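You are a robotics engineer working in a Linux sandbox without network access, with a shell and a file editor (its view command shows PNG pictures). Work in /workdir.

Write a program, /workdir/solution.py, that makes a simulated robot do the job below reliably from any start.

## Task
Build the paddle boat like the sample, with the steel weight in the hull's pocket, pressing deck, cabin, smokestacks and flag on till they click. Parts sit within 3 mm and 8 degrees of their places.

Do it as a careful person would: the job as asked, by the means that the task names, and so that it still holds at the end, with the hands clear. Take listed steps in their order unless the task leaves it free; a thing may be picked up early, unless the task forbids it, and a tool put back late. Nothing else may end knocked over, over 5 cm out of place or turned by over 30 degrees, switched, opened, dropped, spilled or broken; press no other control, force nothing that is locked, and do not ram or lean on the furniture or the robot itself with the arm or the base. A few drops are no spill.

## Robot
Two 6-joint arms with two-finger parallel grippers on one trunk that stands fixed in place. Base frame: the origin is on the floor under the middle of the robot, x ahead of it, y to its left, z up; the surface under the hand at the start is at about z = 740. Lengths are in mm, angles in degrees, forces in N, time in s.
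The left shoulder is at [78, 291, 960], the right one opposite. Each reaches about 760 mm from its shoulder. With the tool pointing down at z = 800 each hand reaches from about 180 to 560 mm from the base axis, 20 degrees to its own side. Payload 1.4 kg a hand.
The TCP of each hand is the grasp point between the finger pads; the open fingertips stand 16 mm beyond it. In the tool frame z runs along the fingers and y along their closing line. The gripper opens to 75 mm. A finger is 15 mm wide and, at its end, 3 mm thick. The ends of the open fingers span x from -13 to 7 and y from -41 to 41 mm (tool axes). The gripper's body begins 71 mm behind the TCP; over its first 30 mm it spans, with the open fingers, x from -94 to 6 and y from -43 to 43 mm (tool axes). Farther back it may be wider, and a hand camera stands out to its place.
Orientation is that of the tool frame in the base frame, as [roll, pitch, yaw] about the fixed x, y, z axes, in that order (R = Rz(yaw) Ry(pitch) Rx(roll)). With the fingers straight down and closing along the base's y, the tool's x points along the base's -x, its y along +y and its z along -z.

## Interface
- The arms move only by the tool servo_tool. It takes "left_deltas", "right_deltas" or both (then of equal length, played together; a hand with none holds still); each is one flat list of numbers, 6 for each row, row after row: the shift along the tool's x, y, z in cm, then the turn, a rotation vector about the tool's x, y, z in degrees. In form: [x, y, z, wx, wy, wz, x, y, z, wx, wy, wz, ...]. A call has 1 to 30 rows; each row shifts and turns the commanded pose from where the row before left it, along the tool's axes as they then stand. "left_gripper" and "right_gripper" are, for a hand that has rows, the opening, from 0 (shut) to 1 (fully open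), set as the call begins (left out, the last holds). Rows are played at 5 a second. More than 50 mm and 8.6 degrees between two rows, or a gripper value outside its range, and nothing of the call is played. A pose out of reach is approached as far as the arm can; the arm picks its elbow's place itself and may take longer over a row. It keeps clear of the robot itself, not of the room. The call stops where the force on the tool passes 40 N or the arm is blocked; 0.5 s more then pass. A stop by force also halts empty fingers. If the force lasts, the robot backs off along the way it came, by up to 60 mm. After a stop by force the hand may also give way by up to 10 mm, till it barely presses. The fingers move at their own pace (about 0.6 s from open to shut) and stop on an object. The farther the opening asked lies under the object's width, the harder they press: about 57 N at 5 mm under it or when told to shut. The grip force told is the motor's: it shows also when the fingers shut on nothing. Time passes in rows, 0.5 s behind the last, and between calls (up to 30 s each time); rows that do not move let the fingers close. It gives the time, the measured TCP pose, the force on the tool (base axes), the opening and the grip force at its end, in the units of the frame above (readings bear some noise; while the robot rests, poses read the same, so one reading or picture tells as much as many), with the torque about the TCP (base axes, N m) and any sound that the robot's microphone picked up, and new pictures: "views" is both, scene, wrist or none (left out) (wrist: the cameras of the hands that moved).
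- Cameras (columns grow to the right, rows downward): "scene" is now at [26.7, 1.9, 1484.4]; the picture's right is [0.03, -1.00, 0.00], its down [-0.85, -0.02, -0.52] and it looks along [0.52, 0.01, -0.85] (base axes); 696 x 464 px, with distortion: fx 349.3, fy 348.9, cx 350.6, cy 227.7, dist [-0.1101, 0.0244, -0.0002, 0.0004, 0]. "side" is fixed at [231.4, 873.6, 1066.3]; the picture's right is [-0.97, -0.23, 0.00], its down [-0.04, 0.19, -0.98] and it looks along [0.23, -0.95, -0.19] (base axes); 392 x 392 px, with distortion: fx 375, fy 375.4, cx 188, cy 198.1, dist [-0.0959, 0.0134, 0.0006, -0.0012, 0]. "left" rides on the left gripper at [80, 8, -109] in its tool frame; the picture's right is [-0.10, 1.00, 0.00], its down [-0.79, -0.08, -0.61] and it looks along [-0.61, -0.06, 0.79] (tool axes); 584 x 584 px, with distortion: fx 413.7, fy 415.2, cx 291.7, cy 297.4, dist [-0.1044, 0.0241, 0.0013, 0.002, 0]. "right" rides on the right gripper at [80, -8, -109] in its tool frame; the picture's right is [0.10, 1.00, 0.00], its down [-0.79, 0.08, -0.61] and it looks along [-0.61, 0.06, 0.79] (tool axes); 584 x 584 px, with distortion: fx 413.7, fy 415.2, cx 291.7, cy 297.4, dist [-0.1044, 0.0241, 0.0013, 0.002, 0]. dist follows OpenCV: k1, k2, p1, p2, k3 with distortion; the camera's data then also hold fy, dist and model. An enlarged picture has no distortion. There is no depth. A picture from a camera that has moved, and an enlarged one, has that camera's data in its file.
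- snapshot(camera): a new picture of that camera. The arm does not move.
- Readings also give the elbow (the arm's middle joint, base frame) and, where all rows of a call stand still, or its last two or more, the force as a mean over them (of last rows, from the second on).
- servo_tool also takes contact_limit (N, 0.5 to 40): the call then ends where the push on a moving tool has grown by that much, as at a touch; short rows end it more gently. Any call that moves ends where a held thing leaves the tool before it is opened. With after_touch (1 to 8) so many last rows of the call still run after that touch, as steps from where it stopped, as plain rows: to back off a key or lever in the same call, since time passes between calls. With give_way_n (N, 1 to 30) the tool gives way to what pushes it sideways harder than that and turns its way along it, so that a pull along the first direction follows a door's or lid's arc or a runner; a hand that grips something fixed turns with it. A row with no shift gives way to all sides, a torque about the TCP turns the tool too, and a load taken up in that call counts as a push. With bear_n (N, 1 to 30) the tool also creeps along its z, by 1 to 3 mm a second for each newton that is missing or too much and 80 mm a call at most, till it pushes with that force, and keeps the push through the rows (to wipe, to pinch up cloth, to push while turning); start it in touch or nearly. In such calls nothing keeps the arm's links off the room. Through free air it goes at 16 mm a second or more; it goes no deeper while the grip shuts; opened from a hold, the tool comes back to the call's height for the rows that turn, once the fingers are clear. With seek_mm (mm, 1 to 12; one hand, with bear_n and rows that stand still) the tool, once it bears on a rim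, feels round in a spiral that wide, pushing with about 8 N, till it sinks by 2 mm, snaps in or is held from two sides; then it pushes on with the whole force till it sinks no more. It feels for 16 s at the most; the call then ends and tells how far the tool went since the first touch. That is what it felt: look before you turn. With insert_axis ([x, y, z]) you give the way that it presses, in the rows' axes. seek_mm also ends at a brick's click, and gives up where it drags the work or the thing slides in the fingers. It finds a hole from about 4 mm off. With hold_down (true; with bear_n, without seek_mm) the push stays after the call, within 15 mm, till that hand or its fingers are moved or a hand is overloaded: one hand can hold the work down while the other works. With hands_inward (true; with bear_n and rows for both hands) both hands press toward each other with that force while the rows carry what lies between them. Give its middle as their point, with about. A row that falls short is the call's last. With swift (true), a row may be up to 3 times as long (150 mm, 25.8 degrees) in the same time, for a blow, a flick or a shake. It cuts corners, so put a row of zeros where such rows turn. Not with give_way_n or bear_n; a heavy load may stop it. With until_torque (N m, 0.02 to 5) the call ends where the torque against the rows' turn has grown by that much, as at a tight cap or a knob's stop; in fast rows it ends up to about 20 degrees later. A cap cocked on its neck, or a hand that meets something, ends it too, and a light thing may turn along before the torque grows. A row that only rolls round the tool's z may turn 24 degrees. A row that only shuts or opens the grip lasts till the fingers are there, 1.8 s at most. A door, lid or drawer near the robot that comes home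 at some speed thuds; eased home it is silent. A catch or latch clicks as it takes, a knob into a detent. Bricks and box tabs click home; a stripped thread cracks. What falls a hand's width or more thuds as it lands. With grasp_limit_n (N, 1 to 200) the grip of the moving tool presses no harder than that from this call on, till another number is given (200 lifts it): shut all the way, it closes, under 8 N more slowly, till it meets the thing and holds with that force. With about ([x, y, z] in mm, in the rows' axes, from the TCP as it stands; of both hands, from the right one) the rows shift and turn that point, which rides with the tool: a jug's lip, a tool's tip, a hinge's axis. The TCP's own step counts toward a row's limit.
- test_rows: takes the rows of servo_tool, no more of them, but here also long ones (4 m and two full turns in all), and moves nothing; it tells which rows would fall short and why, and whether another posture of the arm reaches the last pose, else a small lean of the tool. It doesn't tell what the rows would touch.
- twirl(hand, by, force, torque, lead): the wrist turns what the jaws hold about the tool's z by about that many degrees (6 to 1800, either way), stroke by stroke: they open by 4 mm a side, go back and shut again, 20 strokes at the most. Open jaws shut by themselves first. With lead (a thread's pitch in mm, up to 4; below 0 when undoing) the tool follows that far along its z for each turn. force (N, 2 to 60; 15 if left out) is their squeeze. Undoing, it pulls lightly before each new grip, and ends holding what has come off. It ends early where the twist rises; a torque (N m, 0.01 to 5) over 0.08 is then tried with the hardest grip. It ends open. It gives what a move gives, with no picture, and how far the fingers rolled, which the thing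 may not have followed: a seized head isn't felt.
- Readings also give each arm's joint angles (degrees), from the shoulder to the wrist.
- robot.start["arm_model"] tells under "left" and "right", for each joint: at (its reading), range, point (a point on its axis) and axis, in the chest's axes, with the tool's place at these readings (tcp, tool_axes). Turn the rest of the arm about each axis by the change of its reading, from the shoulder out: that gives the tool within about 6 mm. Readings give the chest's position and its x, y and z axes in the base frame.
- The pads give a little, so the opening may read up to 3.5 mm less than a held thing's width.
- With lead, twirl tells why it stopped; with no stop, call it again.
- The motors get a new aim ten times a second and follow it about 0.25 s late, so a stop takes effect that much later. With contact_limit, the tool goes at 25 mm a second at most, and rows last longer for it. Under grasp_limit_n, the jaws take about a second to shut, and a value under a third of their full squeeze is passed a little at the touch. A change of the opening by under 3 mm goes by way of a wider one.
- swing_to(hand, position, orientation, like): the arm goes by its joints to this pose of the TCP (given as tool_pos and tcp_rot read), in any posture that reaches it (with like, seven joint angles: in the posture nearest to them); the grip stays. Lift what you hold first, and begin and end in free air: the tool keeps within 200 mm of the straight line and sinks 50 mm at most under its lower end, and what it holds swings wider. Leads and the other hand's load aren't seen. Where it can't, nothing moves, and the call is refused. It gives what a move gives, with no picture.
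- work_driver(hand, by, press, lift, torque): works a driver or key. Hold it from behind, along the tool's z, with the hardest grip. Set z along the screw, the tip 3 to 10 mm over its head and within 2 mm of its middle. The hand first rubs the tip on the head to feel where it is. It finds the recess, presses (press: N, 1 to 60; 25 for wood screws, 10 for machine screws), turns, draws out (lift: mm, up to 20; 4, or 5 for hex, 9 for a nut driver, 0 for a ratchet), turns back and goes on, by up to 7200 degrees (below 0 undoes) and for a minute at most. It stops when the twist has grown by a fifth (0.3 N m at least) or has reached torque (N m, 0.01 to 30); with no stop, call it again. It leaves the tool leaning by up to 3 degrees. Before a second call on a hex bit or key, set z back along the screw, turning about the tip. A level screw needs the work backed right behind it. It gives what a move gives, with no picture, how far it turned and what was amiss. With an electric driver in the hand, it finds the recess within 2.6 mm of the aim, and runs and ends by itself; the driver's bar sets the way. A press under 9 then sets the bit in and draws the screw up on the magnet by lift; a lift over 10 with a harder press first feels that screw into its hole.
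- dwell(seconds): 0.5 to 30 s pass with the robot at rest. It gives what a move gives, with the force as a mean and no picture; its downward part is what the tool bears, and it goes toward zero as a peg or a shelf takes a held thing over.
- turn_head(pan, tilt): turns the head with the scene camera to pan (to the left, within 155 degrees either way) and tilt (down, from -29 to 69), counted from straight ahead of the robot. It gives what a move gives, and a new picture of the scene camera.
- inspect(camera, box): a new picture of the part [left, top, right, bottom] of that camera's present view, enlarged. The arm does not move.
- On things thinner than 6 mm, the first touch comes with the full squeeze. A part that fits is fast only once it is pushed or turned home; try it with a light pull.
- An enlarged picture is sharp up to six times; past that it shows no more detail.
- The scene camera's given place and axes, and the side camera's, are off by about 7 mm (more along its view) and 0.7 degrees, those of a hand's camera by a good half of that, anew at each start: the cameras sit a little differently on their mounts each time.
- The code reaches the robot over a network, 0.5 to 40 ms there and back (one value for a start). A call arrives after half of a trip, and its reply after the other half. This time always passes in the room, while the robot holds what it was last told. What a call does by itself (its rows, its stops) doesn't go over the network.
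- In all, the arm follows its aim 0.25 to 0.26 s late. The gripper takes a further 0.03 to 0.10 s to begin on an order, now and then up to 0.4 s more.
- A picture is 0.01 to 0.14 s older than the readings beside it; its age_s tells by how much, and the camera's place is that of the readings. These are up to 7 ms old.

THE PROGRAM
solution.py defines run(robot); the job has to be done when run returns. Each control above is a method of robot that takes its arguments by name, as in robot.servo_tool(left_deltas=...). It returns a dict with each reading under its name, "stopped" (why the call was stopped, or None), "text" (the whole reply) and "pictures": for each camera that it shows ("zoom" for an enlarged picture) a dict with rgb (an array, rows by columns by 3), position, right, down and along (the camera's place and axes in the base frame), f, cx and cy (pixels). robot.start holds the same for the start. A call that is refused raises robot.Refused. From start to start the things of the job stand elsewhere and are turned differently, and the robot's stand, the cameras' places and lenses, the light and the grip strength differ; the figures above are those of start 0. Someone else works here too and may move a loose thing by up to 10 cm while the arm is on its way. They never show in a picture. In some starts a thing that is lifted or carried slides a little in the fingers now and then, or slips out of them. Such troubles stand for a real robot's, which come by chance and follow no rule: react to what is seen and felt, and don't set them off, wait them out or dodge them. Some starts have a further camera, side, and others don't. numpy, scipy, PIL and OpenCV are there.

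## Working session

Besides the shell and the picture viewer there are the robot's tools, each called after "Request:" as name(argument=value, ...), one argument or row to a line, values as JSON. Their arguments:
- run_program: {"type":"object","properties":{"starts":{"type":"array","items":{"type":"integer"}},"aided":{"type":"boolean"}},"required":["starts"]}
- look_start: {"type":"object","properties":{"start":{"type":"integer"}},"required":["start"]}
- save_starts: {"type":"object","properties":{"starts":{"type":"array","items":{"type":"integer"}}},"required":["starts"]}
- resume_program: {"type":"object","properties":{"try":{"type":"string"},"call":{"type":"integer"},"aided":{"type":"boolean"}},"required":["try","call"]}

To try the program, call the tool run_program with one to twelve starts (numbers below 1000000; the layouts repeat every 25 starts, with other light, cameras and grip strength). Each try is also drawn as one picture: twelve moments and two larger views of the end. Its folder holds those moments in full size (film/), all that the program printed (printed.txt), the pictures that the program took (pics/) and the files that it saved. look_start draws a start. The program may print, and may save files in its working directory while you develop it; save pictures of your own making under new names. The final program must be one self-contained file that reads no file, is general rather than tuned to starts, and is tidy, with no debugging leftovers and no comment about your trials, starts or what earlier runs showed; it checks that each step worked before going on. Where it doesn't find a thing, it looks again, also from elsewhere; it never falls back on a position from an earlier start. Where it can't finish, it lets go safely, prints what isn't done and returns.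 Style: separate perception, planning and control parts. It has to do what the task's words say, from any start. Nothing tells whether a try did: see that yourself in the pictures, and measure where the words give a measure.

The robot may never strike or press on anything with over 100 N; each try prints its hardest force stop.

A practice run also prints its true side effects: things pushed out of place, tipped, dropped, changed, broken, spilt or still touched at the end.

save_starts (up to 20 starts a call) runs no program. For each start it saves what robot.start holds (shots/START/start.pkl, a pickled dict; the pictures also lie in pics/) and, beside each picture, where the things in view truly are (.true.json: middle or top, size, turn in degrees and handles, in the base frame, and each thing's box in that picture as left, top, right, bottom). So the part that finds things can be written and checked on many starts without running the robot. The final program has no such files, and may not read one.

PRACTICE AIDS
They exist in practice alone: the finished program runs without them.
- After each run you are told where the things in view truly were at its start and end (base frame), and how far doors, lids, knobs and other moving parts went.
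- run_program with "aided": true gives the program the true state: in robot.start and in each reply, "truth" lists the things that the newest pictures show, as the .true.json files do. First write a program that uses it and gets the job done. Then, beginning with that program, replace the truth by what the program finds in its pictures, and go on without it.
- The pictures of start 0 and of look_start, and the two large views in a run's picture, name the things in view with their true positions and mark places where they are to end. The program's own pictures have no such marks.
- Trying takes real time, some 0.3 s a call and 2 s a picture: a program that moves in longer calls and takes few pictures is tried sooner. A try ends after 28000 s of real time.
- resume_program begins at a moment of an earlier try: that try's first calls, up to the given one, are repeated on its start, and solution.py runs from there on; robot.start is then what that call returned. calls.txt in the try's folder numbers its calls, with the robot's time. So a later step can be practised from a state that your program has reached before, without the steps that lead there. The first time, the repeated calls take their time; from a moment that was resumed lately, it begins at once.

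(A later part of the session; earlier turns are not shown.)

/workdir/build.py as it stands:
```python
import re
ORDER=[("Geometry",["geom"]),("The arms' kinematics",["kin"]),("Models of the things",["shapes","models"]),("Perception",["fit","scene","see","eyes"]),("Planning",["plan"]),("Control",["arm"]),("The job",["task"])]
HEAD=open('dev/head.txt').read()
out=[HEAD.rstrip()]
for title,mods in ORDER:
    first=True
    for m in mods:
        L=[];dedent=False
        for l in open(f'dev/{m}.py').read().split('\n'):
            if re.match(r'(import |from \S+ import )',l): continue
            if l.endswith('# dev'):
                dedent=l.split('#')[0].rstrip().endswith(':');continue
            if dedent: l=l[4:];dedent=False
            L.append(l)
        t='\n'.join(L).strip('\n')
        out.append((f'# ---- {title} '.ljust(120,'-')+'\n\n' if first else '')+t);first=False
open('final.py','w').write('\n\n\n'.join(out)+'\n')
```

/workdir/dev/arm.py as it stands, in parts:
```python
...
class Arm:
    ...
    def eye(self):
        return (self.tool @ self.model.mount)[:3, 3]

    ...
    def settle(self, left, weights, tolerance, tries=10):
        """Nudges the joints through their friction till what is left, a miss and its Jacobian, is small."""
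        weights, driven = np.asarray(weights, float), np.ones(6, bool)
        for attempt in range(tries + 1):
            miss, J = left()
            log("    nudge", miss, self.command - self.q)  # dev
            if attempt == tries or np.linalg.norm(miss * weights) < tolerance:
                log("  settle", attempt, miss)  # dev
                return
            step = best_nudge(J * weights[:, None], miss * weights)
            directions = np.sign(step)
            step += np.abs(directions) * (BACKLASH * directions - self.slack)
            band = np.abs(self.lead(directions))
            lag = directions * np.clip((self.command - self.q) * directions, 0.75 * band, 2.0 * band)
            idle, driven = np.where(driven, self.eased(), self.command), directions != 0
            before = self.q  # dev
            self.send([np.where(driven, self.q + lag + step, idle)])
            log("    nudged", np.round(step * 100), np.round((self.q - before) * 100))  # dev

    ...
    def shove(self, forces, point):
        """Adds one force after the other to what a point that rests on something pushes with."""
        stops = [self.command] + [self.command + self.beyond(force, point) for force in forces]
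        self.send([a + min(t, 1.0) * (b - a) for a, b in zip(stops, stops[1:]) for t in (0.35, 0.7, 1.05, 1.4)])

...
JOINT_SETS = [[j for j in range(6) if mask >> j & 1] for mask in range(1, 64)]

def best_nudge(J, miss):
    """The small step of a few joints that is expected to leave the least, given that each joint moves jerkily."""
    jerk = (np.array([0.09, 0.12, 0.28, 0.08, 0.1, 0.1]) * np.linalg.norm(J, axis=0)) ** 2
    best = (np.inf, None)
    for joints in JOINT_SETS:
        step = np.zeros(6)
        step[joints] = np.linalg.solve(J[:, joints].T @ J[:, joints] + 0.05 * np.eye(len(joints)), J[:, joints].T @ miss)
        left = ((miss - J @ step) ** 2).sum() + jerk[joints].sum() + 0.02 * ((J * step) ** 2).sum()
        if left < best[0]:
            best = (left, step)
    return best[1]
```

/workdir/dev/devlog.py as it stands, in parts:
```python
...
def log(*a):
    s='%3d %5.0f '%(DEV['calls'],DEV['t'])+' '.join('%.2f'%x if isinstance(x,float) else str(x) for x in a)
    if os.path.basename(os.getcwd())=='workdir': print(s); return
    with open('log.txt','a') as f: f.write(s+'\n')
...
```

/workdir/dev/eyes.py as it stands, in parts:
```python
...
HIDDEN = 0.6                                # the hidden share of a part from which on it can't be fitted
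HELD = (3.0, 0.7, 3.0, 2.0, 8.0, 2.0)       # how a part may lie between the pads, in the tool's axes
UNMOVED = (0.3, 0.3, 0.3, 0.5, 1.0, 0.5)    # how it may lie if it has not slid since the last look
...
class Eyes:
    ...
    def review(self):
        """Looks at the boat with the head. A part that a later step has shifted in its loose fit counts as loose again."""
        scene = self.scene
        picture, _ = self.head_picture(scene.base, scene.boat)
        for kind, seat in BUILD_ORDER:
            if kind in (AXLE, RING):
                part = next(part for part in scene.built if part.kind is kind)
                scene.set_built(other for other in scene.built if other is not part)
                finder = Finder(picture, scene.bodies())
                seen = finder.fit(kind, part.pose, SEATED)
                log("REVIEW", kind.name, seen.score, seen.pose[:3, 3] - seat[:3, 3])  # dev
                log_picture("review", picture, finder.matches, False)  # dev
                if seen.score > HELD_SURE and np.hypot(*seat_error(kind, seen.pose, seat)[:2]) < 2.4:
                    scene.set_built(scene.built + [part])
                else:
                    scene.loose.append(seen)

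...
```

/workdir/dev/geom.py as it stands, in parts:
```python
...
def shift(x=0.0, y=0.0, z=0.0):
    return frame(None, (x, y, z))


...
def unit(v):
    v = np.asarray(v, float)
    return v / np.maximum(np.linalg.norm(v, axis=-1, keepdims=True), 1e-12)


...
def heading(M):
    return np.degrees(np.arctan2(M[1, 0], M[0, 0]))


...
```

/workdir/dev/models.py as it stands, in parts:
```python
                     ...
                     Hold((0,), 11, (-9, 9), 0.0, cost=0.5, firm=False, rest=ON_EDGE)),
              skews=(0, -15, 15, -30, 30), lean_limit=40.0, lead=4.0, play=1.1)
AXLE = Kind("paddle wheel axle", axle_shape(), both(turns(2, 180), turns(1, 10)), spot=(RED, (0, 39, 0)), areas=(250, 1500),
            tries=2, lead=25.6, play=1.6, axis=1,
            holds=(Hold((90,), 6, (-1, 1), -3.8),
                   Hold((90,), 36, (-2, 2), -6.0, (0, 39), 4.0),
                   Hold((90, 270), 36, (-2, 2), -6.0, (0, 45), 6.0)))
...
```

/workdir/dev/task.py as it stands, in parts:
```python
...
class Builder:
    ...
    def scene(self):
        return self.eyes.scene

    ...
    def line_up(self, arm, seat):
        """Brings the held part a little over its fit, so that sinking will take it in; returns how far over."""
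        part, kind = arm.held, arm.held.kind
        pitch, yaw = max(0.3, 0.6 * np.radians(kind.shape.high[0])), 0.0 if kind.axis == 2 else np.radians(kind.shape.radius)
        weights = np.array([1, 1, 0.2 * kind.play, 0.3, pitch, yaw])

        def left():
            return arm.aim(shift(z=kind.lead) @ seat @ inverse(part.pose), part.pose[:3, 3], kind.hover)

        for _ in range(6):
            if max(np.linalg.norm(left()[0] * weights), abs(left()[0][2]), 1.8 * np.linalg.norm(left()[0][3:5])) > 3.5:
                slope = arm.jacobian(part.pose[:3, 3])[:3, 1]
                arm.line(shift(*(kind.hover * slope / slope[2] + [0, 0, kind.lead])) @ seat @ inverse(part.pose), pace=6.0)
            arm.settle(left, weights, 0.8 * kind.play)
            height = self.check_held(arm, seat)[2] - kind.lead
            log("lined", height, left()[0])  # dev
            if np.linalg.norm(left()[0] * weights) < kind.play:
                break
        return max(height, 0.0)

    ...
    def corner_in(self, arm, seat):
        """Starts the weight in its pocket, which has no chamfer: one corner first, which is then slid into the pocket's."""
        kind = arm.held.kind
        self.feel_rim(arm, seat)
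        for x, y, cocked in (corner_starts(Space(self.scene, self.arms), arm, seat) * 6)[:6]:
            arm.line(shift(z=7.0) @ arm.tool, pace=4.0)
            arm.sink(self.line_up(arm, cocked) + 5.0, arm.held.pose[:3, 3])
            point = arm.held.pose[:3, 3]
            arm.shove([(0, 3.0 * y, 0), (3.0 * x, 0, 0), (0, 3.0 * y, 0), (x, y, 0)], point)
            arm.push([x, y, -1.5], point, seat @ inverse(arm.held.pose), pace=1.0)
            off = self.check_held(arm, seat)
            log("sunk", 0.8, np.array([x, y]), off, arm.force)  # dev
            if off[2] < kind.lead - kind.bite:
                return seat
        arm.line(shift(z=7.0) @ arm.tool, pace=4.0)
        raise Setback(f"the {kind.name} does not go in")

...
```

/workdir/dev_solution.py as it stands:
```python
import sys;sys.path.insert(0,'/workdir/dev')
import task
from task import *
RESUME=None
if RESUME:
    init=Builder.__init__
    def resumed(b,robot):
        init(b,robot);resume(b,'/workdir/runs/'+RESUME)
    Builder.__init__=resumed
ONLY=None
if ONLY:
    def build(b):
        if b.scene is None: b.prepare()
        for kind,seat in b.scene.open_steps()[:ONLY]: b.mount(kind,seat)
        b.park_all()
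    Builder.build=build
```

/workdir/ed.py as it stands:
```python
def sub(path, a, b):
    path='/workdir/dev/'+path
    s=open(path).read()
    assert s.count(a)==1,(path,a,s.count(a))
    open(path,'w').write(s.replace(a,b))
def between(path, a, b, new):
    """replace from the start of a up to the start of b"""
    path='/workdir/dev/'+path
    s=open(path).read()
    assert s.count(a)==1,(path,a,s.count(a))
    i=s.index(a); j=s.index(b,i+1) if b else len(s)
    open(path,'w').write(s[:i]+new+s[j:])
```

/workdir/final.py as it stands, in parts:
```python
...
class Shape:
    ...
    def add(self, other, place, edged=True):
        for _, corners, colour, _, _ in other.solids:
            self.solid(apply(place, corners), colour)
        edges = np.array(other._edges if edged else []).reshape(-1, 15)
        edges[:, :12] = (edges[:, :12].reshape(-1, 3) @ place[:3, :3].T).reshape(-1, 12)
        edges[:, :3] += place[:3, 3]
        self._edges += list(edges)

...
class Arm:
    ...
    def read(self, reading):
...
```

```bash
cd /workdir; cp -r dev /tmp/dev_bak6; python - <<'E'
from ed import *
sub('task.py',"arm.shove([(0, 3.0 * y, 0), (3.0 * x, 0, 0), (0, 3.0 * y, 0), (x, y, 0)], point)","arm.shove([(0, 3.0 * y, 0), (3.0 * x, 0, 0)] * 2, point)")
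sub('models.py',"lean_limit=40.0, lead=4.0, play=1.1)","lean_limit=40.0, lead=4.0, bite=2.5, play=1.1)")
sub('task.py',"""            if np.linalg.norm(left()[0] * weights) < kind.play:
                break""","""            if best_nudge(*left(), weights, kind.play) is None:
                break""")
sub('task.py',"        weights = np.array([1, 1, 0.2 * kind.play, 0.3, pitch, yaw])","        weights = np.array([1, 1, 0.2 * kind.play, 0.3, pitch, yaw])")
between('arm.py','        weights, driven = np.asarray(weights, float), np.ones(6, bool)','            directions = np.sign(step)','''        driven = np.ones(6, bool)
        for attempt in range(tries + 1):  # dev
            for _ in range(tries):
            step = best_nudge(*left(), np.asarray(weights, float), tolerance)
            log("    nudge", left()[0], self.command - self.q)  # dev
            if step is None:
                return
''')
sub('arm.py','''        for attempt in range(tries + 1):  # dev
            for _ in range(tries):
''','''        for _ in range(tries):
''')
between('arm.py','def best_nudge(J, miss):',None,'''def best_nudge(miss, J, weights, tolerance):
    """The small step of a few joints that is expected to leave the least of a miss, given that each joint moves jerkily.

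    None if the miss is within the tolerance, or if little of it can be taken away."""
    miss, J = miss * weights, J * weights[:, None]
    jerk = (np.array([0.09, 0.12, 0.28, 0.08, 0.1, 0.1]) * np.linalg.norm(J, axis=0)) ** 2
    least, best = np.inf, None
    for joints in JOINT_SETS:
        step = np.zeros(6)
        step[joints] = np.linalg.solve(J[:, joints].T @ J[:, joints] + 0.05 * np.eye(len(joints)), J[:, joints].T @ miss)
        left = ((miss - J @ step) ** 2).sum() + jerk[joints].sum() + 0.02 * ((J * step) ** 2).sum()
        if left < least:
            least, best = left, step
    return best if np.linalg.norm(miss) > tolerance and np.linalg.norm(J @ best) > 0.5 * tolerance else None
''')
sub('eyes.py','''                log("REVIEW", kind.name''','''                if kind is AXLE:
                    seen.pose = shift(*AXLE_NEARER * unit(scene.base[:3, 3] * [-1, -1, 0])) @ seen.pose
                log("REVIEW", kind.name''')
sub('eyes.py',"[:2]) < 2.4:","[:2]) < 2.1:")
sub('eyes.py',"HELD = (3.0,","AXLE_NEARER = 0.7                           # how much nearer than it is the axle looks to the head\nHELD = (3.0,")
E
sed -n '/def settle/,/def eased/p' dev/arm.py; cat dev/geom.py dev/shapes.py
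```

```text
    def settle(self, left, weights, tolerance, tries=10):
        """Nudges the joints through their friction till what is left, a miss and its Jacobian, is small."""
        driven = np.ones(6, bool)
        for _ in range(tries):
            step = best_nudge(*left(), np.asarray(weights, float), tolerance)
            log("    nudge", left()[0], self.command - self.q)  # dev
            if step is None:
                return
            directions = np.sign(step)
            step += np.abs(directions) * (BACKLASH * directions - self.slack)
            band = np.abs(self.lead(directions))
            lag = directions * np.clip((self.command - self.q) * directions, 0.75 * band, 2.0 * band)
            idle, driven = np.where(driven, self.eased(), self.command), directions != 0
            before = self.q  # dev
            self.send([np.where(driven, self.q + lag + step, idle)])
            log("    nudged", np.round(step * 100), np.round((self.q - before) * 100))  # dev

    def eased(self):
import numpy as np
import cv2


def rotvec(v):
    """Rotation matrix of a rotation vector in radians."""
    return cv2.Rodrigues(np.asarray(v, float))[0]


def logrot(R):
    """Rotation vector (radians) of a rotation matrix."""
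    w = np.array([R[2, 1] - R[1, 2], R[0, 2] - R[2, 0], R[1, 0] - R[0, 1]]) / 2
    s, c = np.linalg.norm(w), (np.trace(R) - 1) / 2
    if s > 1e-6:
        return w * np.arctan2(s, c) / s
    return w if c > 0 else cv2.Rodrigues(np.ascontiguousarray(R))[0].ravel()


def frame(R=None, p=(0, 0, 0)):
    M = np.eye(4)
    if R is not None:
        M[:3, :3] = R
    M[:3, 3] = p
    return M


def shift(x=0.0, y=0.0, z=0.0):
    return frame(None, (x, y, z))


def turn(axis, degrees):
    """Frame turned about its x (0), y (1) or z (2) axis."""
    c, s = np.cos(np.radians(degrees)), np.sin(np.radians(degrees))
    i, j = (axis + 1) % 3, (axis + 2) % 3
    M = np.eye(4)
    M[i, i], M[i, j], M[j, i], M[j, j] = c, -s, s, c
    return M


def inverse(M):
    return frame(M[:3, :3].T, -M[:3, :3].T @ M[:3, 3])


def apply(M, points):
    return np.asarray(points, float) @ M[:3, :3].T + M[:3, 3]


def unit(v):
    v = np.asarray(v, float)
    return v / np.maximum(np.linalg.norm(v, axis=-1, keepdims=True), 1e-12)


def twist(v):
    """Frame of a step (x, y, z in mm, then a rotation vector in degrees)."""
    return frame(rotvec(np.radians(v[3:])), v[:3])


def untwist(M):
    return np.r_[M[:3, 3], np.degrees(logrot(M[:3, :3]))]


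def gap(A, B):
    """Distance (mm) and angle (degrees) between two frames."""
    v = untwist(inverse(A) @ B)
    return np.linalg.norm(v[:3]), np.linalg.norm(v[3:])


def offset(A, B, point=(0, 0, 0)):
    """The shift of a point that rides with a frame from A to B, and the turn; in the outer axes."""
    return np.r_[apply(B, point) - apply(A, point), np.degrees(logrot(B[:3, :3] @ A[:3, :3].T))]


def blend(A, B, t):
    """Frame on the straight way from A to B."""
    return frame(A[:3, :3] @ rotvec(t * logrot(A[:3, :3].T @ B[:3, :3])), A[:3, 3] + t * (B[:3, 3] - A[:3, 3]))


def heading(M):
    return np.degrees(np.arctan2(M[1, 0], M[0, 0]))


def wrap(a, period=360.0):
    return (a + period / 2) % period - period / 2


def box_gap(points, low, high):
    beyond = np.maximum(np.asarray(low) - points, points - np.asarray(high))
    return np.linalg.norm(np.maximum(beyond, 0), axis=-1) + np.minimum(beyond.max(-1), 0)
from functools import cached_property, lru_cache
import numpy as np
from scipy.spatial import ConvexHull
from geom import *

COLOURS = ("blue", "yellow", "red", "orange", "green", "black", "navy", "white", "steel", "wood", "grey")
BLUE, YELLOW, RED, ORANGE, GREEN, BLACK, NAVY, WHITE, STEEL, WOOD, GREY = range(len(COLOURS))


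class Shape:
    """A thing as convex solids, which hide what lies behind them, and as points on its edges."""

    def __init__(self, spacing=2.0):
        self.spacing = spacing
        self.solids, self._edges = [], []

    def solid(self, corners, colour):
        corners = np.asarray(corners, float)
        hull = ConvexHull(corners)
        planes = hull.equations[np.unique(hull.equations.round(4), axis=0, return_index=True)[1]]
        corners = corners[hull.vertices]
        centre = (corners.min(0) + corners.max(0)) / 2
        self.solids.append((planes, corners, colour, centre, np.linalg.norm(corners - centre, axis=1).max()))

    def edge(self, a, b, normal_a, normal_b, colour, mark=False, count=None):
        """An edge between two faces; a mark is one that shows even where they lie flush."""
        a, b = np.asarray(a, float), np.asarray(b, float)
        length = np.linalg.norm(b - a)
        count = count or max(1, round(length / self.spacing))
        for t in (np.arange(count) + 0.5) / count:
            self._edges.append(np.r_[a + t * (b - a), (b - a) / length, unit(normal_a), unit(normal_b),
                                     colour, mark, length / count])

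    def rim(self, outline, z, colour, up=1.0, outward=1.0):
        """The edges of a level, counter-clockwise outline between a level face and upright walls."""
        for a, b in zip(outline, np.roll(outline, -1, 0)):
            self.edge([*a, z], [*b, z], [0, 0, up], outward * np.array([b[1] - a[1], a[0] - b[0], 0]), colour)

    def corners(self, outline, low, high, colour):
        for a, b, c in zip(np.roll(outline, 1, 0), outline, np.roll(outline, -1, 0)):
            self.edge([*b, low], [*b, high], [b[1] - a[1], a[0] - b[0], 0], [c[1] - b[1], b[0] - c[0], 0], colour)

    def slab(self, outline, low, high, colour):
        self.solid([[*p, z] for p in outline for z in (low, high)], colour)

    def prism(self, outline, low, high, colour, rooted=False):
        """An upright convex prism; a rooted one grows out of a face below it."""
        self.slab(outline, low, high, colour)
        self.rim(outline, high, colour)
        self.rim(outline, low, colour, up=1.0 if rooted else -1.0)
        self.corners(outline, low, high, colour)

    def lathe(self, profile, colour, place=np.eye(4), rooted=False, hollow=False, sides=24):
        """A round body from its convex (radius, height) profile, bottom to top, or round the section of a ring."""
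        profile = np.asarray(profile, float)
        R = place[:3, :3]
        angles = np.arange(sides + 1) * 2 * np.pi / sides
        swell = 2 / (1 + np.cos(np.pi / sides))

        def at(p, a, k=1.0):
            return apply(place, [k * p[0] * np.cos(a), k * p[0] * np.sin(a), p[1]])

        def facing(n, a):
            return R @ [n[0] * np.cos(a), n[0] * np.sin(a), n[1]]

        steps = np.diff(np.vstack([profile, profile[:1]]) if hollow else profile, axis=0)
        normals = list(unit(np.c_[steps[:, 1], -steps[:, 0]]))
        around = normals[-1:] + normals if hollow else [(0, 1.0 if rooted else -1.0)] + normals + [(0, 1.0)]
        half = np.pi / sides
        for i, p in enumerate(profile):
            for a in angles[:-1]:
                k = 1 / np.cos(half)
                self.edge(at(p, a - half, k), at(p, a + half, k), facing(around[i], a), facing(around[i + 1], a), colour, count=1)
                if i < len(steps) and abs(normals[i][0]) > 0.1:
                    self.edge(at(p, a, swell), at(p + steps[i], a, swell), facing(normals[i], a - half),
                              facing(normals[i], a + half), colour)
        if hollow:
            for i in range(0, sides, 2):
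                self.solid([at(p, a) for p in profile for a in angles[i:i + 3]], colour)
        else:
            self.solid([at(p, a) for p in profile for a in angles[:-1]], colour)

    def polyhedron(self, corners, colour):
        """A convex body with all its sharp edges."""
        corners = np.asarray(corners, float)
        self.solid(corners, colour)
        hull = ConvexHull(corners)
        for i, others in enumerate(hull.neighbors):
            for j in others[others > i]:
                na, nb = hull.equations[i, :3], hull.equations[j, :3]
                if na @ nb < 0.9999:
                    a, b = corners[np.intersect1d(hull.simplices[i], hull.simplices[j])]
                    self.edge(a, b, na, nb, colour)

    def disc(self, place, radius, colour):
        """A round spot of colour on a face."""
        ring = [apply(place, [radius * np.cos(a), radius * np.sin(a), 0]) for a in np.arange(13) * np.pi / 6]
        for a, b in zip(ring, ring[1:]):
            self.edge(a, b, place[:3, 2], place[:3, 2], colour, mark=True, count=1)
        self.solid([p + h * place[:3, 2] for p in ring[:-1] for h in (-0.2, 0.05)], colour)

    def add(self, other, place, edged=True):
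        for _, corners, colour, _, _ in other.solids:
            self.solid(apply(place, corners), colour)
        edges = np.array(other._edges if edged else []).reshape(-1, 15)
        edges[:, :12] = (edges[:, :12].reshape(-1, 3) @ place[:3, :3].T).reshape(-1, 12)
        edges[:, :3] += place[:3, 3]
        self._edges += list(edges)

    def done(self):
        E = np.array(self._edges).reshape(-1, 15)
        self.points, self.tangents, self.normal_a, self.normal_b = E[:, :3], E[:, 3:6], E[:, 6:9], E[:, 9:12]
        self.colours, self.lengths = E[:, 12].astype(int), E[:, 14]
        self.sharp = (E[:, 13] > 0) | ((self.normal_a * self.normal_b).sum(1) < 0.8)
        self.vertices = np.vstack([s[1] for s in self.solids])
        self.low, self.high = self.vertices.min(0), self.vertices.max(0)
        self.centre = (self.low + self.high) / 2
        self.radius = np.linalg.norm(self.vertices - self.centre, axis=1).max()
        self.centres, self.radii = np.array([s[3] for s in self.solids]), np.array([s[4] for s in self.solids])
        return self

    def cast(self, origin, rays):
        """How far each unit ray goes till it meets the shape, and the colour that it meets."""
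        depth, colour = np.full(len(rays), np.inf), np.full(len(rays), -1)
        towards = self.centres - origin
        near = (towards ** 2).sum(1) - (rays @ towards.T) ** 2 < self.radii ** 2
        for k in np.flatnonzero(near.any(0)):
            planes, index = self.solids[k][0], np.flatnonzero(near[:, k])
            slope = rays[index] @ planes[:, :3].T
            t = -(planes[:, :3] @ origin + planes[:, 3]) / np.where(np.abs(slope) < 1e-9, 1e-9, slope)
            enter, leave = np.where(slope < 0, t, -np.inf).max(1), np.where(slope < 0, np.inf, t).min(1)
            hit = (enter < leave) & (enter > 0) & (enter < depth[index])
            depth[index[hit]], colour[index[hit]] = enter[hit], self.solids[k][2]
        return depth, colour

    @cached_property
    def skin(self):
        """Points all over the surface, about 2 mm apart."""
        points = []
        for solid in self.solids:
            for triangle in solid[1][ConvexHull(solid[1]).simplices]:
                sides = np.linalg.norm(np.roll(triangle, 1, 0) - np.roll(triangle, 2, 0), axis=1)
                tip, a, b = np.roll(triangle, -sides.argmin(), 0)
                u, v = np.meshgrid(*[np.linspace(0, 1, int(n / 1.8) + 2) for n in (sides.max(), sides.min())])
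                points.append((tip + u[..., None] * (a - tip + v[..., None] * (b - a))).reshape(-1, 3))
        return thinned(np.vstack([self.vertices] + points), 2.0)


def thinned(points, spacing):
    cells = np.floor(points / spacing).astype(np.int64) @ [1, 4096, 4096 ** 2]
    return points[np.unique(cells, return_index=True)[1]]


def merged(pieces):
    """One shape out of pieces: each a shape, its place and, if given, whether its edges are to be matched."""
    whole = Shape()
    for piece in pieces:
        whole.add(*piece)
    return whole.done()


def rectangle(x0, x1, y0, y1):
    return np.array([[x0, y0], [x1, y0], [x1, y1], [x0, y1]], float)


def inset(outline, by):
    """A counter-clockwise outline moved inward."""
    steps = np.roll(outline, -1, 0) - outline
    after = unit(np.c_[-steps[:, 1], steps[:, 0]])
    before = np.roll(after, 1, 0)
    return outline + by * (before + after) / (1 + (before * after).sum(1))[:, None]


def peg(radius, low, high, bevel):
    return [(radius, low), (radius, high - bevel[1]), (radius - bevel[0], high)]
```

```bash
cd /workdir; cat dev/fit.py dev/see.py
```

```text
import numpy as np
import cv2
from geom import *
from shapes import *


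class Pose:
    """A frame to be estimated, with its prior: a standard deviation for each of its own six axes, or a covariance."""

    def __init__(self, M, spread=None):
        self.M, self.prior = M.copy(), M.copy()
        spread = np.asarray(spread, float) if spread is not None else None
        self.information = None if spread is None else np.diag(spread ** -2.0) if spread.ndim == 1 else np.linalg.inv(spread)
        self.covariance = None


def compose(chain):
    M = np.eye(4)
    for link in chain:
        M = M @ (link.M if isinstance(link, Pose) else link)
    return M


def reported_pose(data):
    u, _, vt = np.linalg.svd(np.array([data["right"], data["down"], data["along"]]).T)
    return frame(u @ vt, data["position"])


class Picture:
    """An image with its pinhole model and the chain of frames that places its camera."""

    def __init__(self, data, chain=None, white=(1.0, 1.0, 1.0)):
        self.f, self.centre = float(data["f"]), np.array([data["cx"], data["cy"]], float) - PIXEL_ORIGIN
        rgb = np.ascontiguousarray(data["rgb"])
        if "dist" in data:
            seen = np.array([[self.f, 0, self.centre[0]], [0, data["fy"], self.centre[1]], [0, 0, 1]])
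            ideal = np.array([[self.f, 0, self.centre[0]], [0, self.f, self.centre[1]], [0, 0, 1]])
            rgb = cv2.undistort(rgb, seen, np.asarray(data["dist"], float), None, ideal)
        self.rgb = rgb
        self.size = np.array(rgb.shape[1::-1])
        self.image = cv2.GaussianBlur(rgb.astype(np.float32) / np.float32(white), (0, 0), 0.7)
        self.reported = reported_pose(data)
        self.chain = chain if chain is not None else [self.reported]

    @property
    def camera(self):
        return compose(self.chain)

    def pixels(self, local):
        return local[..., :2] / np.maximum(local[..., 2:], 1.0) * self.f + self.centre

    def project(self, points):
        return self.pixels(apply(inverse(self.camera), points))

    def rays(self, pixels):
        flat = (np.asarray(pixels, float) - self.centre) / self.f
        return unit(np.concatenate([flat, np.ones_like(flat[..., :1])], -1))

    def inside(self, pixels, margin=0.0):
        return ((pixels >= margin) & (pixels <= self.size - 1 - margin)).all(-1)

    def sample(self, pixels):
        pixels = pixels.astype(np.float32)
        return cv2.remap(self.image, pixels[..., 0], pixels[..., 1], cv2.INTER_LINEAR, borderMode=cv2.BORDER_REPLICATE)


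PIXEL_ORIGIN = 0.5


def ramp(x, low, high):
    return np.clip((x - low) / (high - low), 0.0, 1.0)


def likeness(rgb, colour, shade=0.0):
    """How well white-balanced pixels match a colour, from 0 to 1; shade is how far off red and orange may look."""
    r, g, b = rgb[..., 0] + 4, rgb[..., 1] + 4, rgb[..., 2] + 4
    if colour in (BLUE, NAVY):
        return ramp((b - r) / (b + r), 0.08, 0.22)
    if colour == YELLOW:
        return ramp((g - b) / (g + b), 0.12, 0.3) * ramp(g / r, 0.68, 0.76) * ramp(r / g, 0.85, 0.95)
    if colour == RED:
        return ramp((r - g) / (r + g) + shade / 2, 0.2, 0.36) * ramp((g - b) / (r - b + 1e-3) - shade, 0.3, 0.2)
    if colour == ORANGE:
        return ramp((r - b) / (r + b) + shade, 0.38, 0.52) * ramp((g - b) / (r - b + 1e-3), 0.15, 0.25) * ramp(g / r, 0.8, 0.72)
    if colour == GREEN:
        return ramp((g - r) / (g + r), 0.07, 0.2) * ramp(g / b, 1.0, 1.15)
    top, low = np.maximum(np.maximum(r, g), b), np.minimum(np.minimum(r, g), b)
    if colour in (BLACK, GREY):
        return ramp(top, 135.0, 85.0) * ramp(top - low, 45.0, 25.0)
    return ramp((top - low) / (top + low), 0.3 if colour == STEEL else 0.24, 0.14)


class Body:
    """A shape at the end of a chain of frames. One that is not matched only hides others."""

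    def __init__(self, shape, chain, matched=True):
        self.shape, self.chain, self.matched = shape, chain, matched

    @property
    def place(self):
        return compose(self.chain)


def cast(picture, bodies, pixels):
    """Depth, colour and index of the nearest body behind each pixel."""
    rays, camera = picture.rays(pixels), picture.camera
    depth, colour, owner = np.full(len(rays), np.inf), np.full(len(rays), -1), np.full(len(rays), -1)
    for k, body in enumerate(bodies):
        M = inverse(body.place) @ camera
        d, c = body.shape.cast(M[:3, 3], rays @ M[:3, :3].T)
        nearer = d < depth
        depth[nearer], colour[nearer], owner[nearer] = d[nearer], c[nearer], k
    return depth, colour, owner


class Edges:
    """The edge points of a body that a picture should show, and the steps of colour found across them."""

    def __init__(self, picture, body, bodies, limit=400):
        self.picture, self.body = picture, body
        shape, M = body.shape, inverse(picture.camera) @ body.place
        eye = inverse(M)[:3, 3]
        view = unit(eye - shape.points)
        facing_a, facing_b = (shape.normal_a * view).sum(1), (shape.normal_b * view).sum(1)
        outline = facing_a * facing_b < 0
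        local = apply(M, shape.points)
        pixels = picture.pixels(local)
        along = picture.pixels(local + 0.5 * shape.tangents @ M[:3, :3].T) - pixels
        span = 2 * np.linalg.norm(along, axis=1)
        keep = outline | (shape.sharp & (np.minimum(facing_a, facing_b) > 0.08))
        keep &= (local[:, 2] > 10) & (span * local[:, 2] / picture.f > 0.25)
        wanted = keep.sum()
        keep &= picture.inside(pixels, 4)
        index = np.flatnonzero(keep)
        thinning = max(1.0, len(index) / (1.6 * limit))
        index = index[(np.arange(int(len(index) / thinning)) * thinning).astype(int)]
        normals = unit(np.c_[along[index, 1], -along[index, 0]])
        sides = np.concatenate([pixels[index] + k * 1.5 * normals for k in (-1, 1)])
        depth, colour, owner = (a.reshape(2, -1) for a in cast(picture, bodies, sides))
        distance = np.linalg.norm(local[index], axis=1)
        slack = 1.0 + 4.0 * distance / picture.f
        own = owner == bodies.index(body)
        covered = ((depth < distance - slack) & ~own).any(0)
        self.exposed = (1.0 - covered.mean()) * keep.sum() / max(wanted, 1) if len(index) else 0.0
        hidden = (depth < distance - slack).all(0) | covered | ~own.any(0)
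        lifted = shape.points[index] + 0.4 * unit(shape.normal_a[index] + shape.normal_b[index])
        hidden |= shape.cast(eye, unit(lifted - eye))[0] < np.linalg.norm(lifted - eye, axis=1) - 0.3
        shown = ~hidden
        self.index, self.normals, self.sides = index[shown], normals[shown], colour[:, shown]
        self.outline = outline[self.index] | (self.sides[0] != self.sides[1])
        up = np.maximum(shape.normal_a[self.index] @ body.place[2, :3], shape.normal_b[self.index] @ body.place[2, :3])
        mirror = shape.colours[self.index] == STEEL
        self.outline[mirror] = up[mirror] > 0.7
        self.trust = np.where(self.outline, 1.0, np.where(mirror, 0.25, 0.5))
        self.points, self.origins = shape.points[self.index], pixels[self.index]
        self.lengths = (span * shape.lengths)[self.index] * thinning

    def search(self, reach):
        """Rates every pixel within reach across each edge point as the place of that edge."""
        stride = max(1.0, reach / 14.0)
        half = int(np.ceil(reach / stride)) + 3
        steps = np.arange(-half, half + 1) * stride
        line = self.origins[:, None] + steps[None, :, None] * self.normals[:, None]
        aside = np.clip(self.lengths / 3, 1.0, 3.0)[:, None, None] * (self.normals[:, ::-1] * [1, -1])[:, None]
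        rgb = sum(self.picture.sample(line + k * aside) for k in (-1, 0, 1)) / 3
        change = rgb[:, 2:] - rgb[:, :-2]
        bright = change.mean(2)
        step = np.sqrt(bright ** 2 + 0.5 * ((change - bright[..., None]) ** 2).mean(2))
        belief = np.ones_like(step)
        for side, sign in ((0, 1.0), (1, -1.0)):
            differs = self.sides[side] != self.sides[1 - side]
            for colour in np.unique(self.sides[side]):
                rows = self.sides[side] == colour
                if colour in (-1, WOOD):
                    continue
                padded = np.pad(rgb[rows], ((0, 0), (2, 2), (0, 0)), mode="edge")
                near, far = (padded[:, :-6], padded[:, 6:])[::int(sign)]
                near, far = likeness(near, colour, 0.2), likeness(far, colour)
                fits = 0.5 + 0.5 * near if colour == STEEL else 0.1 + 0.9 * near
                if colour < WHITE or colour == GREY:
                    fits = fits * np.where(differs[rows, None], 1.0 - 0.85 * far, 1.0)
                elif colour == WHITE:
                    fits = fits * np.where((self.sides[1 - side][rows, None] < 0) & (sign * bright[rows] > 0), 0.5, 1.0)
                belief[rows] *= fits
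        left, middle, right = step[:, :-2], step[:, 1:-1], step[:, 2:]
        peak = (middle >= left) & (middle > right) & self.picture.inside(line[:, 2:-2], 1)
        fine = np.clip(0.5 * (left - right) / np.minimum(left - 2 * middle + right, -1e-6), -0.5, 0.5)
        self.offsets = steps[2:-2] + fine * stride
        strength = middle ** 2 / (middle ** 2 + 8.0 ** 2) * (0.4 + 0.6 * middle / (step.max(1, keepdims=True) + 1e-6))
        self.ratings = np.where(peak, strength * belief[:, 1:-1], 0.0)

    def residuals(self, sigma):
        """For each point: how far the best step lies across it, and its weight."""
        now = self.picture.project(apply(self.body.place, self.points))
        miss = self.offsets - ((now - self.origins) * self.normals).sum(1)[:, None]
        weight = self.ratings / (1 + (miss / sigma) ** 2) ** 2
        best = np.arange(len(miss)), weight.argmax(1)
        return miss[best], weight[best] * self.trust

    def jacobians(self):
        """How each point moves across its edge with each free frame of the two chains."""
        camera = self.picture.camera
        world = apply(self.body.place, self.points)
        local = apply(inverse(camera), world)
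        pull = np.c_[self.normals, -(self.normals * local[:, :2]).sum(1) / local[:, 2]] * (self.picture.f / local[:, 2:])
        pull = pull @ camera[:3, :3].T
        for chain, sign in ((self.body.chain, 1.0), (self.picture.chain, -1.0)):
            for k, link in enumerate(chain):
                if isinstance(link, Pose) and link.information is not None:
                    M = compose(chain[:k + 1])
                    yield link, sign * np.c_[pull @ M[:3, :3], np.radians(np.cross(world - M[:3, 3], pull)) @ M[:3, :3]]

    def support(self, sigma=1.5):
        """The share of the outline, by length, that the picture bears out."""
        if not self.outline.any():
            return 0.0
        return float(np.average(ramp(self.residuals(sigma)[1], 0.05, 0.4)[self.outline], weights=self.lengths[self.outline]))


EDGE_NOISE = 1.5


def align(pictures, bodies, reaches=(12.0, 4.0), limit=400):
    """Moves the free frames till the bodies' edges lie on those in the pictures; returns the matches."""
    free = []
    for chain in [p.chain for p in pictures] + [b.chain for b in bodies]:
        free += [link for link in chain if isinstance(link, Pose) and link.information is not None and link not in free]
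    matches, normal = [], None
    for reach in reaches:
        matches = [Edges(picture, body, bodies, limit) for picture in pictures for body in bodies if body.matched]
        matches = [m for m in matches if len(m.index) > 3]
        for match in matches:
            match.search(reach)
        for sigma in np.geomspace(reach * 0.8, max(1.0, reach * 0.2), 7):
            normal, pull = np.zeros((6 * len(free),) * 2), np.zeros(6 * len(free))
            for k, link in enumerate(free):
                own = slice(6 * k, 6 * k + 6)
                normal[own, own] = link.information
                pull[own] = link.information @ untwist(inverse(link.M) @ link.prior)
            for match in matches:
                miss, weight = match.residuals(sigma)
                weight = weight * np.minimum(match.lengths / 6.0, 1.0) / max(EDGE_NOISE, 0.6 * sigma) ** 2
                J = np.zeros((len(miss), len(pull)))
                for link, block in match.jacobians():
                    J[:, 6 * free.index(link):6 * free.index(link) + 6] += block
                normal += J.T @ (J * weight[:, None])
                pull += J.T @ (weight * miss)
            for link, step in zip(free, np.linalg.solve(normal, pull).reshape(-1, 6)):
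                link.M = link.M @ twist(step)
    covariance = np.linalg.inv(normal)
    for k, link in enumerate(free):
        link.covariance = covariance[6 * k:6 * k + 6, 6 * k:6 * k + 6]
    return matches
from scene import *

LYING = (4.0, 4.0, 0.8, 1.0, 1.0, 10.0)     # how far a part at rest may lie off a guess
LEANING = (4.0, 4.0, 3.0, 7.0, 7.0, 10.0)   # the same for one that leans


def whiteness(rgb):
    """The colour cast of a picture, from its pale pixels."""
    pixels = rgb[::4, ::4].reshape(-1, 3).astype(float)
    top, low = pixels.max(1), pixels.min(1)
    saturation = (top - low) / (top + low + 1)
    lit = (low > 70) & (top < 250)
    if lit.sum() < 50:
        return np.ones(3)
    pale = pixels[lit & (saturation <= max(0.14, np.percentile(saturation[lit], 15)))]
    return np.median(pale / pale.mean(1, keepdims=True), axis=0)


def mosaic(tiles):
    """Joins enlarged pictures from one viewpoint into one picture's data."""
    pictures = [Picture(tile) for tile in tiles]
    along = unit(sum(p.reported[:3, 2] for p in pictures))
    right = unit(np.cross(pictures[0].reported[:3, 1], along))
    axes = np.array([right, np.cross(along, right), along]).T
    f = float(np.median([p.f for p in pictures]))
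    warps = [np.diag([f, f, 1.0]) @ axes.T @ p.reported[:3, :3]
             @ np.linalg.inv([[p.f, 0, p.centre[0]], [0, p.f, p.centre[1]], [0, 0, 1]]) for p in pictures]
    corners = np.vstack([cv2.perspectiveTransform(rectangle(0, p.size[0], 0, p.size[1])[None], warp)[0]
                         for p, warp in zip(pictures, warps)])
    low = corners.min(0)
    size = tuple(int(n) for n in corners.max(0) - low)
    total = np.zeros((size[1], size[0], 4), np.float32)
    for p, warp in zip(pictures, warps):
        fade = np.outer(*[np.clip(np.minimum(np.arange(n), np.arange(n)[::-1]) / 25.0, 0.001, 1) for n in p.size[::-1]])
        layer = np.dstack([p.rgb * fade[..., None], fade]).astype(np.float32)
        total += cv2.warpPerspective(layer, np.array([[1, 0, -low[0]], [0, 1, -low[1]], [0, 0, 1]]) @ warp, size)
    return dict(rgb=(total[..., :3] / np.maximum(total[..., 3:], 1e-6)).astype(np.uint8), f=f,
                cx=PIXEL_ORIGIN - low[0], cy=PIXEL_ORIGIN - low[1], position=tiles[0]["position"],
                right=axes[:, 0], down=axes[:, 1], along=along)


def outlines(picture, bodies, grow=0, colour=None):
    """The pixels that the bodies cover, or only their pieces of one colour."""
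    mask = np.zeros(picture.size[::-1], np.uint8)
    for body in bodies:
        M = inverse(picture.camera) @ body.place
        for solid in body.shape.solids:
            local = apply(M, solid[1])
            if local[:, 2].min() > 10 and colour in (None, solid[2]):
                cv2.fillConvexPoly(mask, cv2.convexHull(picture.pixels(local).round().astype(np.int32)), 1)
    return cv2.dilate(mask, np.ones((2 * grow + 1,) * 2, np.uint8)) > 0


def on_level(picture, pixels, height):
    """Where the rays of these pixels meet a level plane."""
    camera = picture.camera
    rays = picture.rays(pixels) @ camera[:3, :3].T
    return camera[:3, 3] + rays * ((height - camera[2, 3]) / np.minimum(rays[..., 2:], -1e-3))


def scale_at(picture, point):
    """Pixels per millimetre at a point."""
    return picture.f / np.linalg.norm(point - picture.camera[:3, 3])


class Finder:
    """Finds parts in one picture whose camera is placed. With a level given, they lie on that plane.

    Of the known bodies, the first is the boat."""

    def __init__(self, picture, known, level=None):
        self.picture, self.known, self.level = picture, list(known), level
        self.masks, self.matches = {}, []

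    def mask(self, colour):
        if colour not in self.masks:
            self.masks[colour] = likeness(self.picture.image, colour) > 0.5
        return self.masks[colour]

    def overlap(self, kind, poses, centre=None):
        """For each pose, how well the part's colour in the picture fills the place where it would show.

        With a blob's centre given, each pose in the list is first slid onto it."""
        picture, colour = self.picture, kind.spot[0]
        corners = picture.project(np.vstack([apply(M, kind.shape.vertices) for M in poses]))
        low, high = corners.min(0), corners.max(0)
        low, high = np.maximum(low - 0.12 * (high - low), 0), np.minimum(high + 0.12 * (high - low), picture.size - 1)
        if (high - low).min() < 3:
            return np.zeros(len(poses))
        stride = max(1, int(np.sqrt((high - low).prod() / 2500)))
        pixels = np.stack(np.meshgrid(*[np.arange(int(a), int(b), stride) for a, b in zip(low, high)]), -1).reshape(-1, 2)
        behind, other, _ = cast(picture, self.known, pixels)
        seen = self.mask(colour)[pixels[:, 1], pixels[:, 0]]
        shares = []

        def shown(M):
            depth, met, _ = cast(picture, [Body(kind.shape, [M])], pixels)
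            return (met == colour) & (depth < behind)

        for k, M in enumerate(poses):
            due = shown(M)
            if centre is not None and kind.shape.radius < 40 and due.any():
                height = apply(M, kind.spot[1])[2]
                poses[k] = shift(*(on_level(picture, centre, height) - on_level(picture, pixels[due].mean(0), height))) @ M
                due = shown(poses[k])
            counted = (other != colour) | due
            shares.append((due & seen).sum() / (((due | seen) & counted).sum() + 1.0))
        return np.array(shares)

    def placed(self, kind, turned, point, pixel):
        """The resting poses of a turned part that put one of its points behind a pixel."""
        height = apply(turned, point)[2] - apply(turned, kind.shape.vertices)[:, 2].min()

        def behind_pixel(M, z):
            return shift(*(on_level(self.picture, pixel, z) - apply(M, point))) @ M

        start = behind_pixel(turned, height + (self.level or 0.0) - 3.0 * (self.level is None))
        return [behind_pixel(M, apply(M, point)[2]) for M in resting(kind.shape, start, self.level)]

    def colour_guesses(self, kind):
        colour, point = kind.spot
        picture = self.picture
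        alike = [body for body in self.known if any(solid[2] == colour for solid in body.shape.solids)]
        free = self.mask(colour) & ~outlines(picture, alike, 3, colour if self.level else None)
        free = cv2.morphologyEx(free.astype(np.uint8), cv2.MORPH_CLOSE, np.ones((5, 5), np.uint8))
        _, _, stats, centres = cv2.connectedComponentsWithStats(free)
        guesses = []
        for area, centre in sorted(zip(stats[1:, 4], centres[1:]), key=lambda blob: -blob[0])[:10]:
            where = on_level(picture, centre, point[2] + (self.level or 0.0))
            size = area / scale_at(picture, where) ** 2
            if not kind.areas[0] < size < kind.areas[1] or (self.level is None and not within(TABLE, where, 10.0)):
                continue
            poses, odds = [], []
            for rest in kind.rests:
                for yaw in kind.headings(rest):
                    found = self.placed(kind, turn(2, yaw) @ rest, point, centre)
                    poses, odds = poses + found, odds + [0.05 * (rest is UPRIGHT)] * len(found)
            rating = self.overlap(kind, poses, centre)
            guesses += [poses[k] for k in np.argsort(-rating - odds)[:kind.tries] if rating[k] > 0.2]
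        return guesses

    def edge_guesses(self, kind, cell=1.25):
        """Slides the outline of the part's top face over the edges in a view from straight above."""
        picture = self.picture
        area = on_level(picture, rectangle(0, picture.size[0], 0, picture.size[1]), 0.0)[:, :2]
        low = np.maximum(area.min(0), [TABLE[0], TABLE[2]]) - 15
        high = np.minimum(area.max(0), [TABLE[1], TABLE[3]]) + 15
        if (high - low).min() < 30:
            return []
        x, y = np.meshgrid(*[np.arange(a, b, cell) for a, b in zip(low, high)])
        points = np.stack([x, y, np.full_like(x, 6.0 + (self.level or 0.0))], -1)
        pixels = picture.project(points)
        blur = max(0.3, 0.4 * cell * scale_at(picture, points.mean((0, 1))))
        maps = pixels.astype(np.float32)
        top = cv2.remap(cv2.GaussianBlur(picture.image, (0, 0), blur), maps[..., 0], maps[..., 1], cv2.INTER_LINEAR)
        taken = outlines(picture, self.known[1:] if self.level else self.known, 2)
        free = cv2.remap((~taken).astype(np.float32), maps[..., 0], maps[..., 1], cv2.INTER_NEAREST)
        free *= picture.inside(pixels, 4) * (top.max(2) > 25)
        shades = np.log(top + 20)
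        shades = np.dstack([shades.mean(2), shades[..., 0] - shades[..., 2]])
        gx, gy = (cv2.Sobel(shades, cv2.CV_32F, *order) / 8 for order in ((1, 0), (0, 1)))
        gx, gy = (np.take_along_axis(g, np.hypot(gx, gy).argmax(2)[..., None], 2)[..., 0] for g in (gx, gy))
        steep = np.hypot(gx, gy)
        strength, facing = free * steep ** 2 / (steep ** 2 + 0.025 ** 2), np.arctan2(gy, gx)
        fields = [cv2.GaussianBlur(cv2.dilate(strength * np.cos(facing - k * np.pi / 12) ** 8, np.ones((2, 2), np.uint8)),
                                   (0, 0), 0.8) for k in range(12)]
        pale = likeness(top, kind.shape.solids[0][2]) * free
        pad = int(kind.shape.radius / cell) + 2
        fields, pale = [np.pad(f, pad) for f in fields], np.pad(pale, pad)

        def mean_at(layers, offsets):
            steps = np.round(offsets / cell).astype(int) + pad
            return sum(f[j:j + x.shape[0], i:i + x.shape[1]] for f, (i, j) in zip(layers, steps)) / len(steps)

        guesses = []
        for rest, face, point in kind.faces:
            rim = Shape(np.ptp(face[:, 0]) / 12)
            rim.rim(face, 0, WHITE)
            rim.slab(face, 0, 1, WHITE)
            rim.done()
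            best, best_yaw = np.zeros_like(x), np.zeros_like(x)
            for yaw in range(0, 360 // kind.folds, 2 + 2 * kind.folds):
                R = turn(2, yaw)[:2, :2]
                normals = rim.normal_b[:, :2] @ R.T
                bins = np.round(np.arctan2(normals[:, 1], normals[:, 0]) * 12 / np.pi).astype(int) % 12
                offsets = rim.points[:, :2] @ R.T
                rating = mean_at([fields[k] for k in bins], offsets) * mean_at([pale] * 8, 0.6 * offsets[::len(offsets) // 8][:8]) ** 2
                best_yaw[rating > best] = yaw
                best = np.maximum(best, rating)
            peaks = np.argwhere((best == cv2.dilate(best, np.ones((5, 5), np.uint8))) & (best > max(0.2, 0.5 * best.max())))
            for j, i in sorted(peaks, key=lambda peak: -best[tuple(peak)])[:kind.tries]:
                for flip in range(0, 360, 180 * kind.folds):
                    guesses += self.placed(kind, turn(2, best_yaw[j, i] + flip) @ rest, point, pixels[j, i])
        return guesses

    def fit(self, kind, guess, spread=None, carrier=(), aside=(0,) * 6):
        """Refines a guess on the picture's edges and rates it from 0 to 1.

        Without a spread the part is taken to be at rest. A carried part's pose and spread are in its carrier's frame."""
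        middle = apply(guess, kind.shape.centre)
        leaning = spread is None and kind.lean(guess) > 2.5
        spread = np.array(spread or (LEANING if leaning else LYING))
        pose = Pose(shift(*middle), spread)
        pose.M = pose.M @ twist(aside)
        body = Body(kind.shape, [*carrier, pose, shift(*-middle) @ guess])
        where = apply(body.place, kind.shape.centre)
        scale = scale_at(self.picture, where)
        reaches = np.geomspace(max(4.0, 1.5 * max(spread[0], 1.0) * scale), max(3.0, 0.8 * scale), 3)
        near = [b for b in self.known
                if b.matched or b.shape.radius + 150 > np.linalg.norm(apply(b.place, b.shape.centre) - where)]
        self.matches = align([self.picture], [body] + near, reaches, limit=250)
        if not self.matches or self.matches[0].body is not body:
            return Part(kind, guess, 0.0)
        score = self.matches[0].support(max(1.5, kind.blur * scale)) * min(1.0, 2.5 * self.matches[0].exposed)
        if kind.spot:
            score = max(0.5 * (score + self.overlap(kind, [body.place])[0]), score * ramp(scale, 1.5, 2.5))
        strain = untwist(inverse(pose.prior) @ pose.M)[2:5] / spread[2:5]
        return Part(kind, compose(body.chain[-2:]), score - 0.004 * max(0.0, strain @ strain - 4.0) - 0.02 * leaning)

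    def find(self, kind, count=1, least=None, spread=None):
        """The best sightings of a kind, apart from each other."""
        guesses = [] if count < 1 else self.colour_guesses(kind) if kind.spot else self.edge_guesses(kind)
        found = []
        for part in sorted((self.fit(kind, guess, spread) for guess in guesses), key=lambda part: -part.score):
            apart = all(np.linalg.norm(part.middle - other.middle) > 17 for other in found)
            if part.score > (least or kind.sure) and len(found) < count and apart:
                found.append(part)
        self.known += [part.body() for part in found]
        return found


def place_head(data, base, boat):
    """Fits the head camera to the two boats. Returns its picture, the robot's base in the hull's frame and the fit's worth."""
    picture = Picture(data, white=whiteness(data["rgb"]))
    hull = Pose(np.eye(4), [20.0, 20.0, 2.0, 0.2, 0.2, 5.0])
    picture.chain = [hull, base, Pose(picture.reported, [7.0, 7.0, 10.0, 0.7, 0.7, 0.7])]
    bodies = [Body(shape, [UPRIGHT]) for shape in (boat, SAMPLE_BOAT)]
    scale = scale_at(picture, np.zeros(3))
    align([picture], bodies[:1], [12 * scale, 5 * scale, 2 * scale])
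    matches = align([picture], bodies, [8 * scale, 4 * scale, 2 * scale])
    base, picture.chain = compose(picture.chain[:2]), [picture.camera]
    return picture, base, matches[0].support(2.0) if matches else 0.0


def recentre(picture, camera, landmarks, hand, stride=4, reach=28):
    """Turns a badly placed camera till the landmarks' colours fall on those in its picture."""
    pixels = np.stack(np.meshgrid(*[np.arange(0, n, stride) for n in picture.size]), -1)
    due = cast(picture, landmarks, pixels.reshape(-1, 2))[1].reshape(pixels.shape[:2])
    in_view = ~outlines(picture, hand)[::stride, ::stride]
    agreement = sum(cv2.matchTemplate(np.pad((likeness(picture.image[::stride, ::stride], colour) - 0.3) * in_view, reach)
                                      .astype(np.float32), (due == colour).astype(np.float32), cv2.TM_CCORR)
                    for colour in (BLUE, RED, YELLOW))
    if (due == BLUE).any():
        middle = pixels[due == BLUE].mean(0)
        slide = (np.array(cv2.minMaxLoc(agreement)[3]) - reach) * stride
        axis = np.cross(picture.rays(middle + slide), picture.rays(middle))
        camera.M = camera.M @ frame(rotvec(axis))


def lens_pixels(lens, local):
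    """Where points in a camera's frame fall in its plain, distorted picture."""
    flat = local[:, :2] / np.maximum(local[:, 2:], 1.0)
    square = np.minimum((flat ** 2).sum(1, keepdims=True), 2.0)
    return flat * (1 + lens["dist"][0] * square + lens["dist"][1] * square ** 2) * lens["f"] + [lens["cx"], lens["cy"]]
```

```bash
cd /workdir; python build.py; python -m pyflakes final.py 2>&1 | head; awk 'length>125' final.py | wc -l; awk 'length>130' final.py | wc -l; grep -n "log(\|log_\|dump_\|checkpoint\|# dev" final.py; python - <<'E'
import re,ast
s=open('/workdir/final.py').read()
t=ast.parse(s)
names=set()
for n in ast.walk(t):
    if isinstance(n,(ast.FunctionDef,ast.ClassDef)): names.add(n.name)
for n in t.body:
    if isinstance(n,ast.Assign):
        for x in ast.walk(n):
            if isinstance(x,ast.Name) and isinstance(x.ctx,ast.Store): names.add(x.id)
for n in sorted(names):
    if len(re.findall(r'\b'+n+r'\b',s))<2: print('unused',n)
E
wc final.py; cp dev_solution.py solution.py
```

```text
python3.13: No module named pyflakes
30
13
1277:        shades = np.log(top + 20)
unused heading
unused run
unused wrap
  2711  16682 136271 final.py
```

```bash
cd /workdir; grep -n "heading(\|wrap(" dev/{geom,kin,shapes,models,fit,scene,see,eyes,plan,arm,task,devlog}.py; python - <<'E'
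from ed import *
between('geom.py','def heading(M):','def box_gap','')
E
python build.py; python -c "import final"
```

```text
dev/geom.py:78:def heading(M):
dev/geom.py:82:def wrap(a, period=360.0):
```

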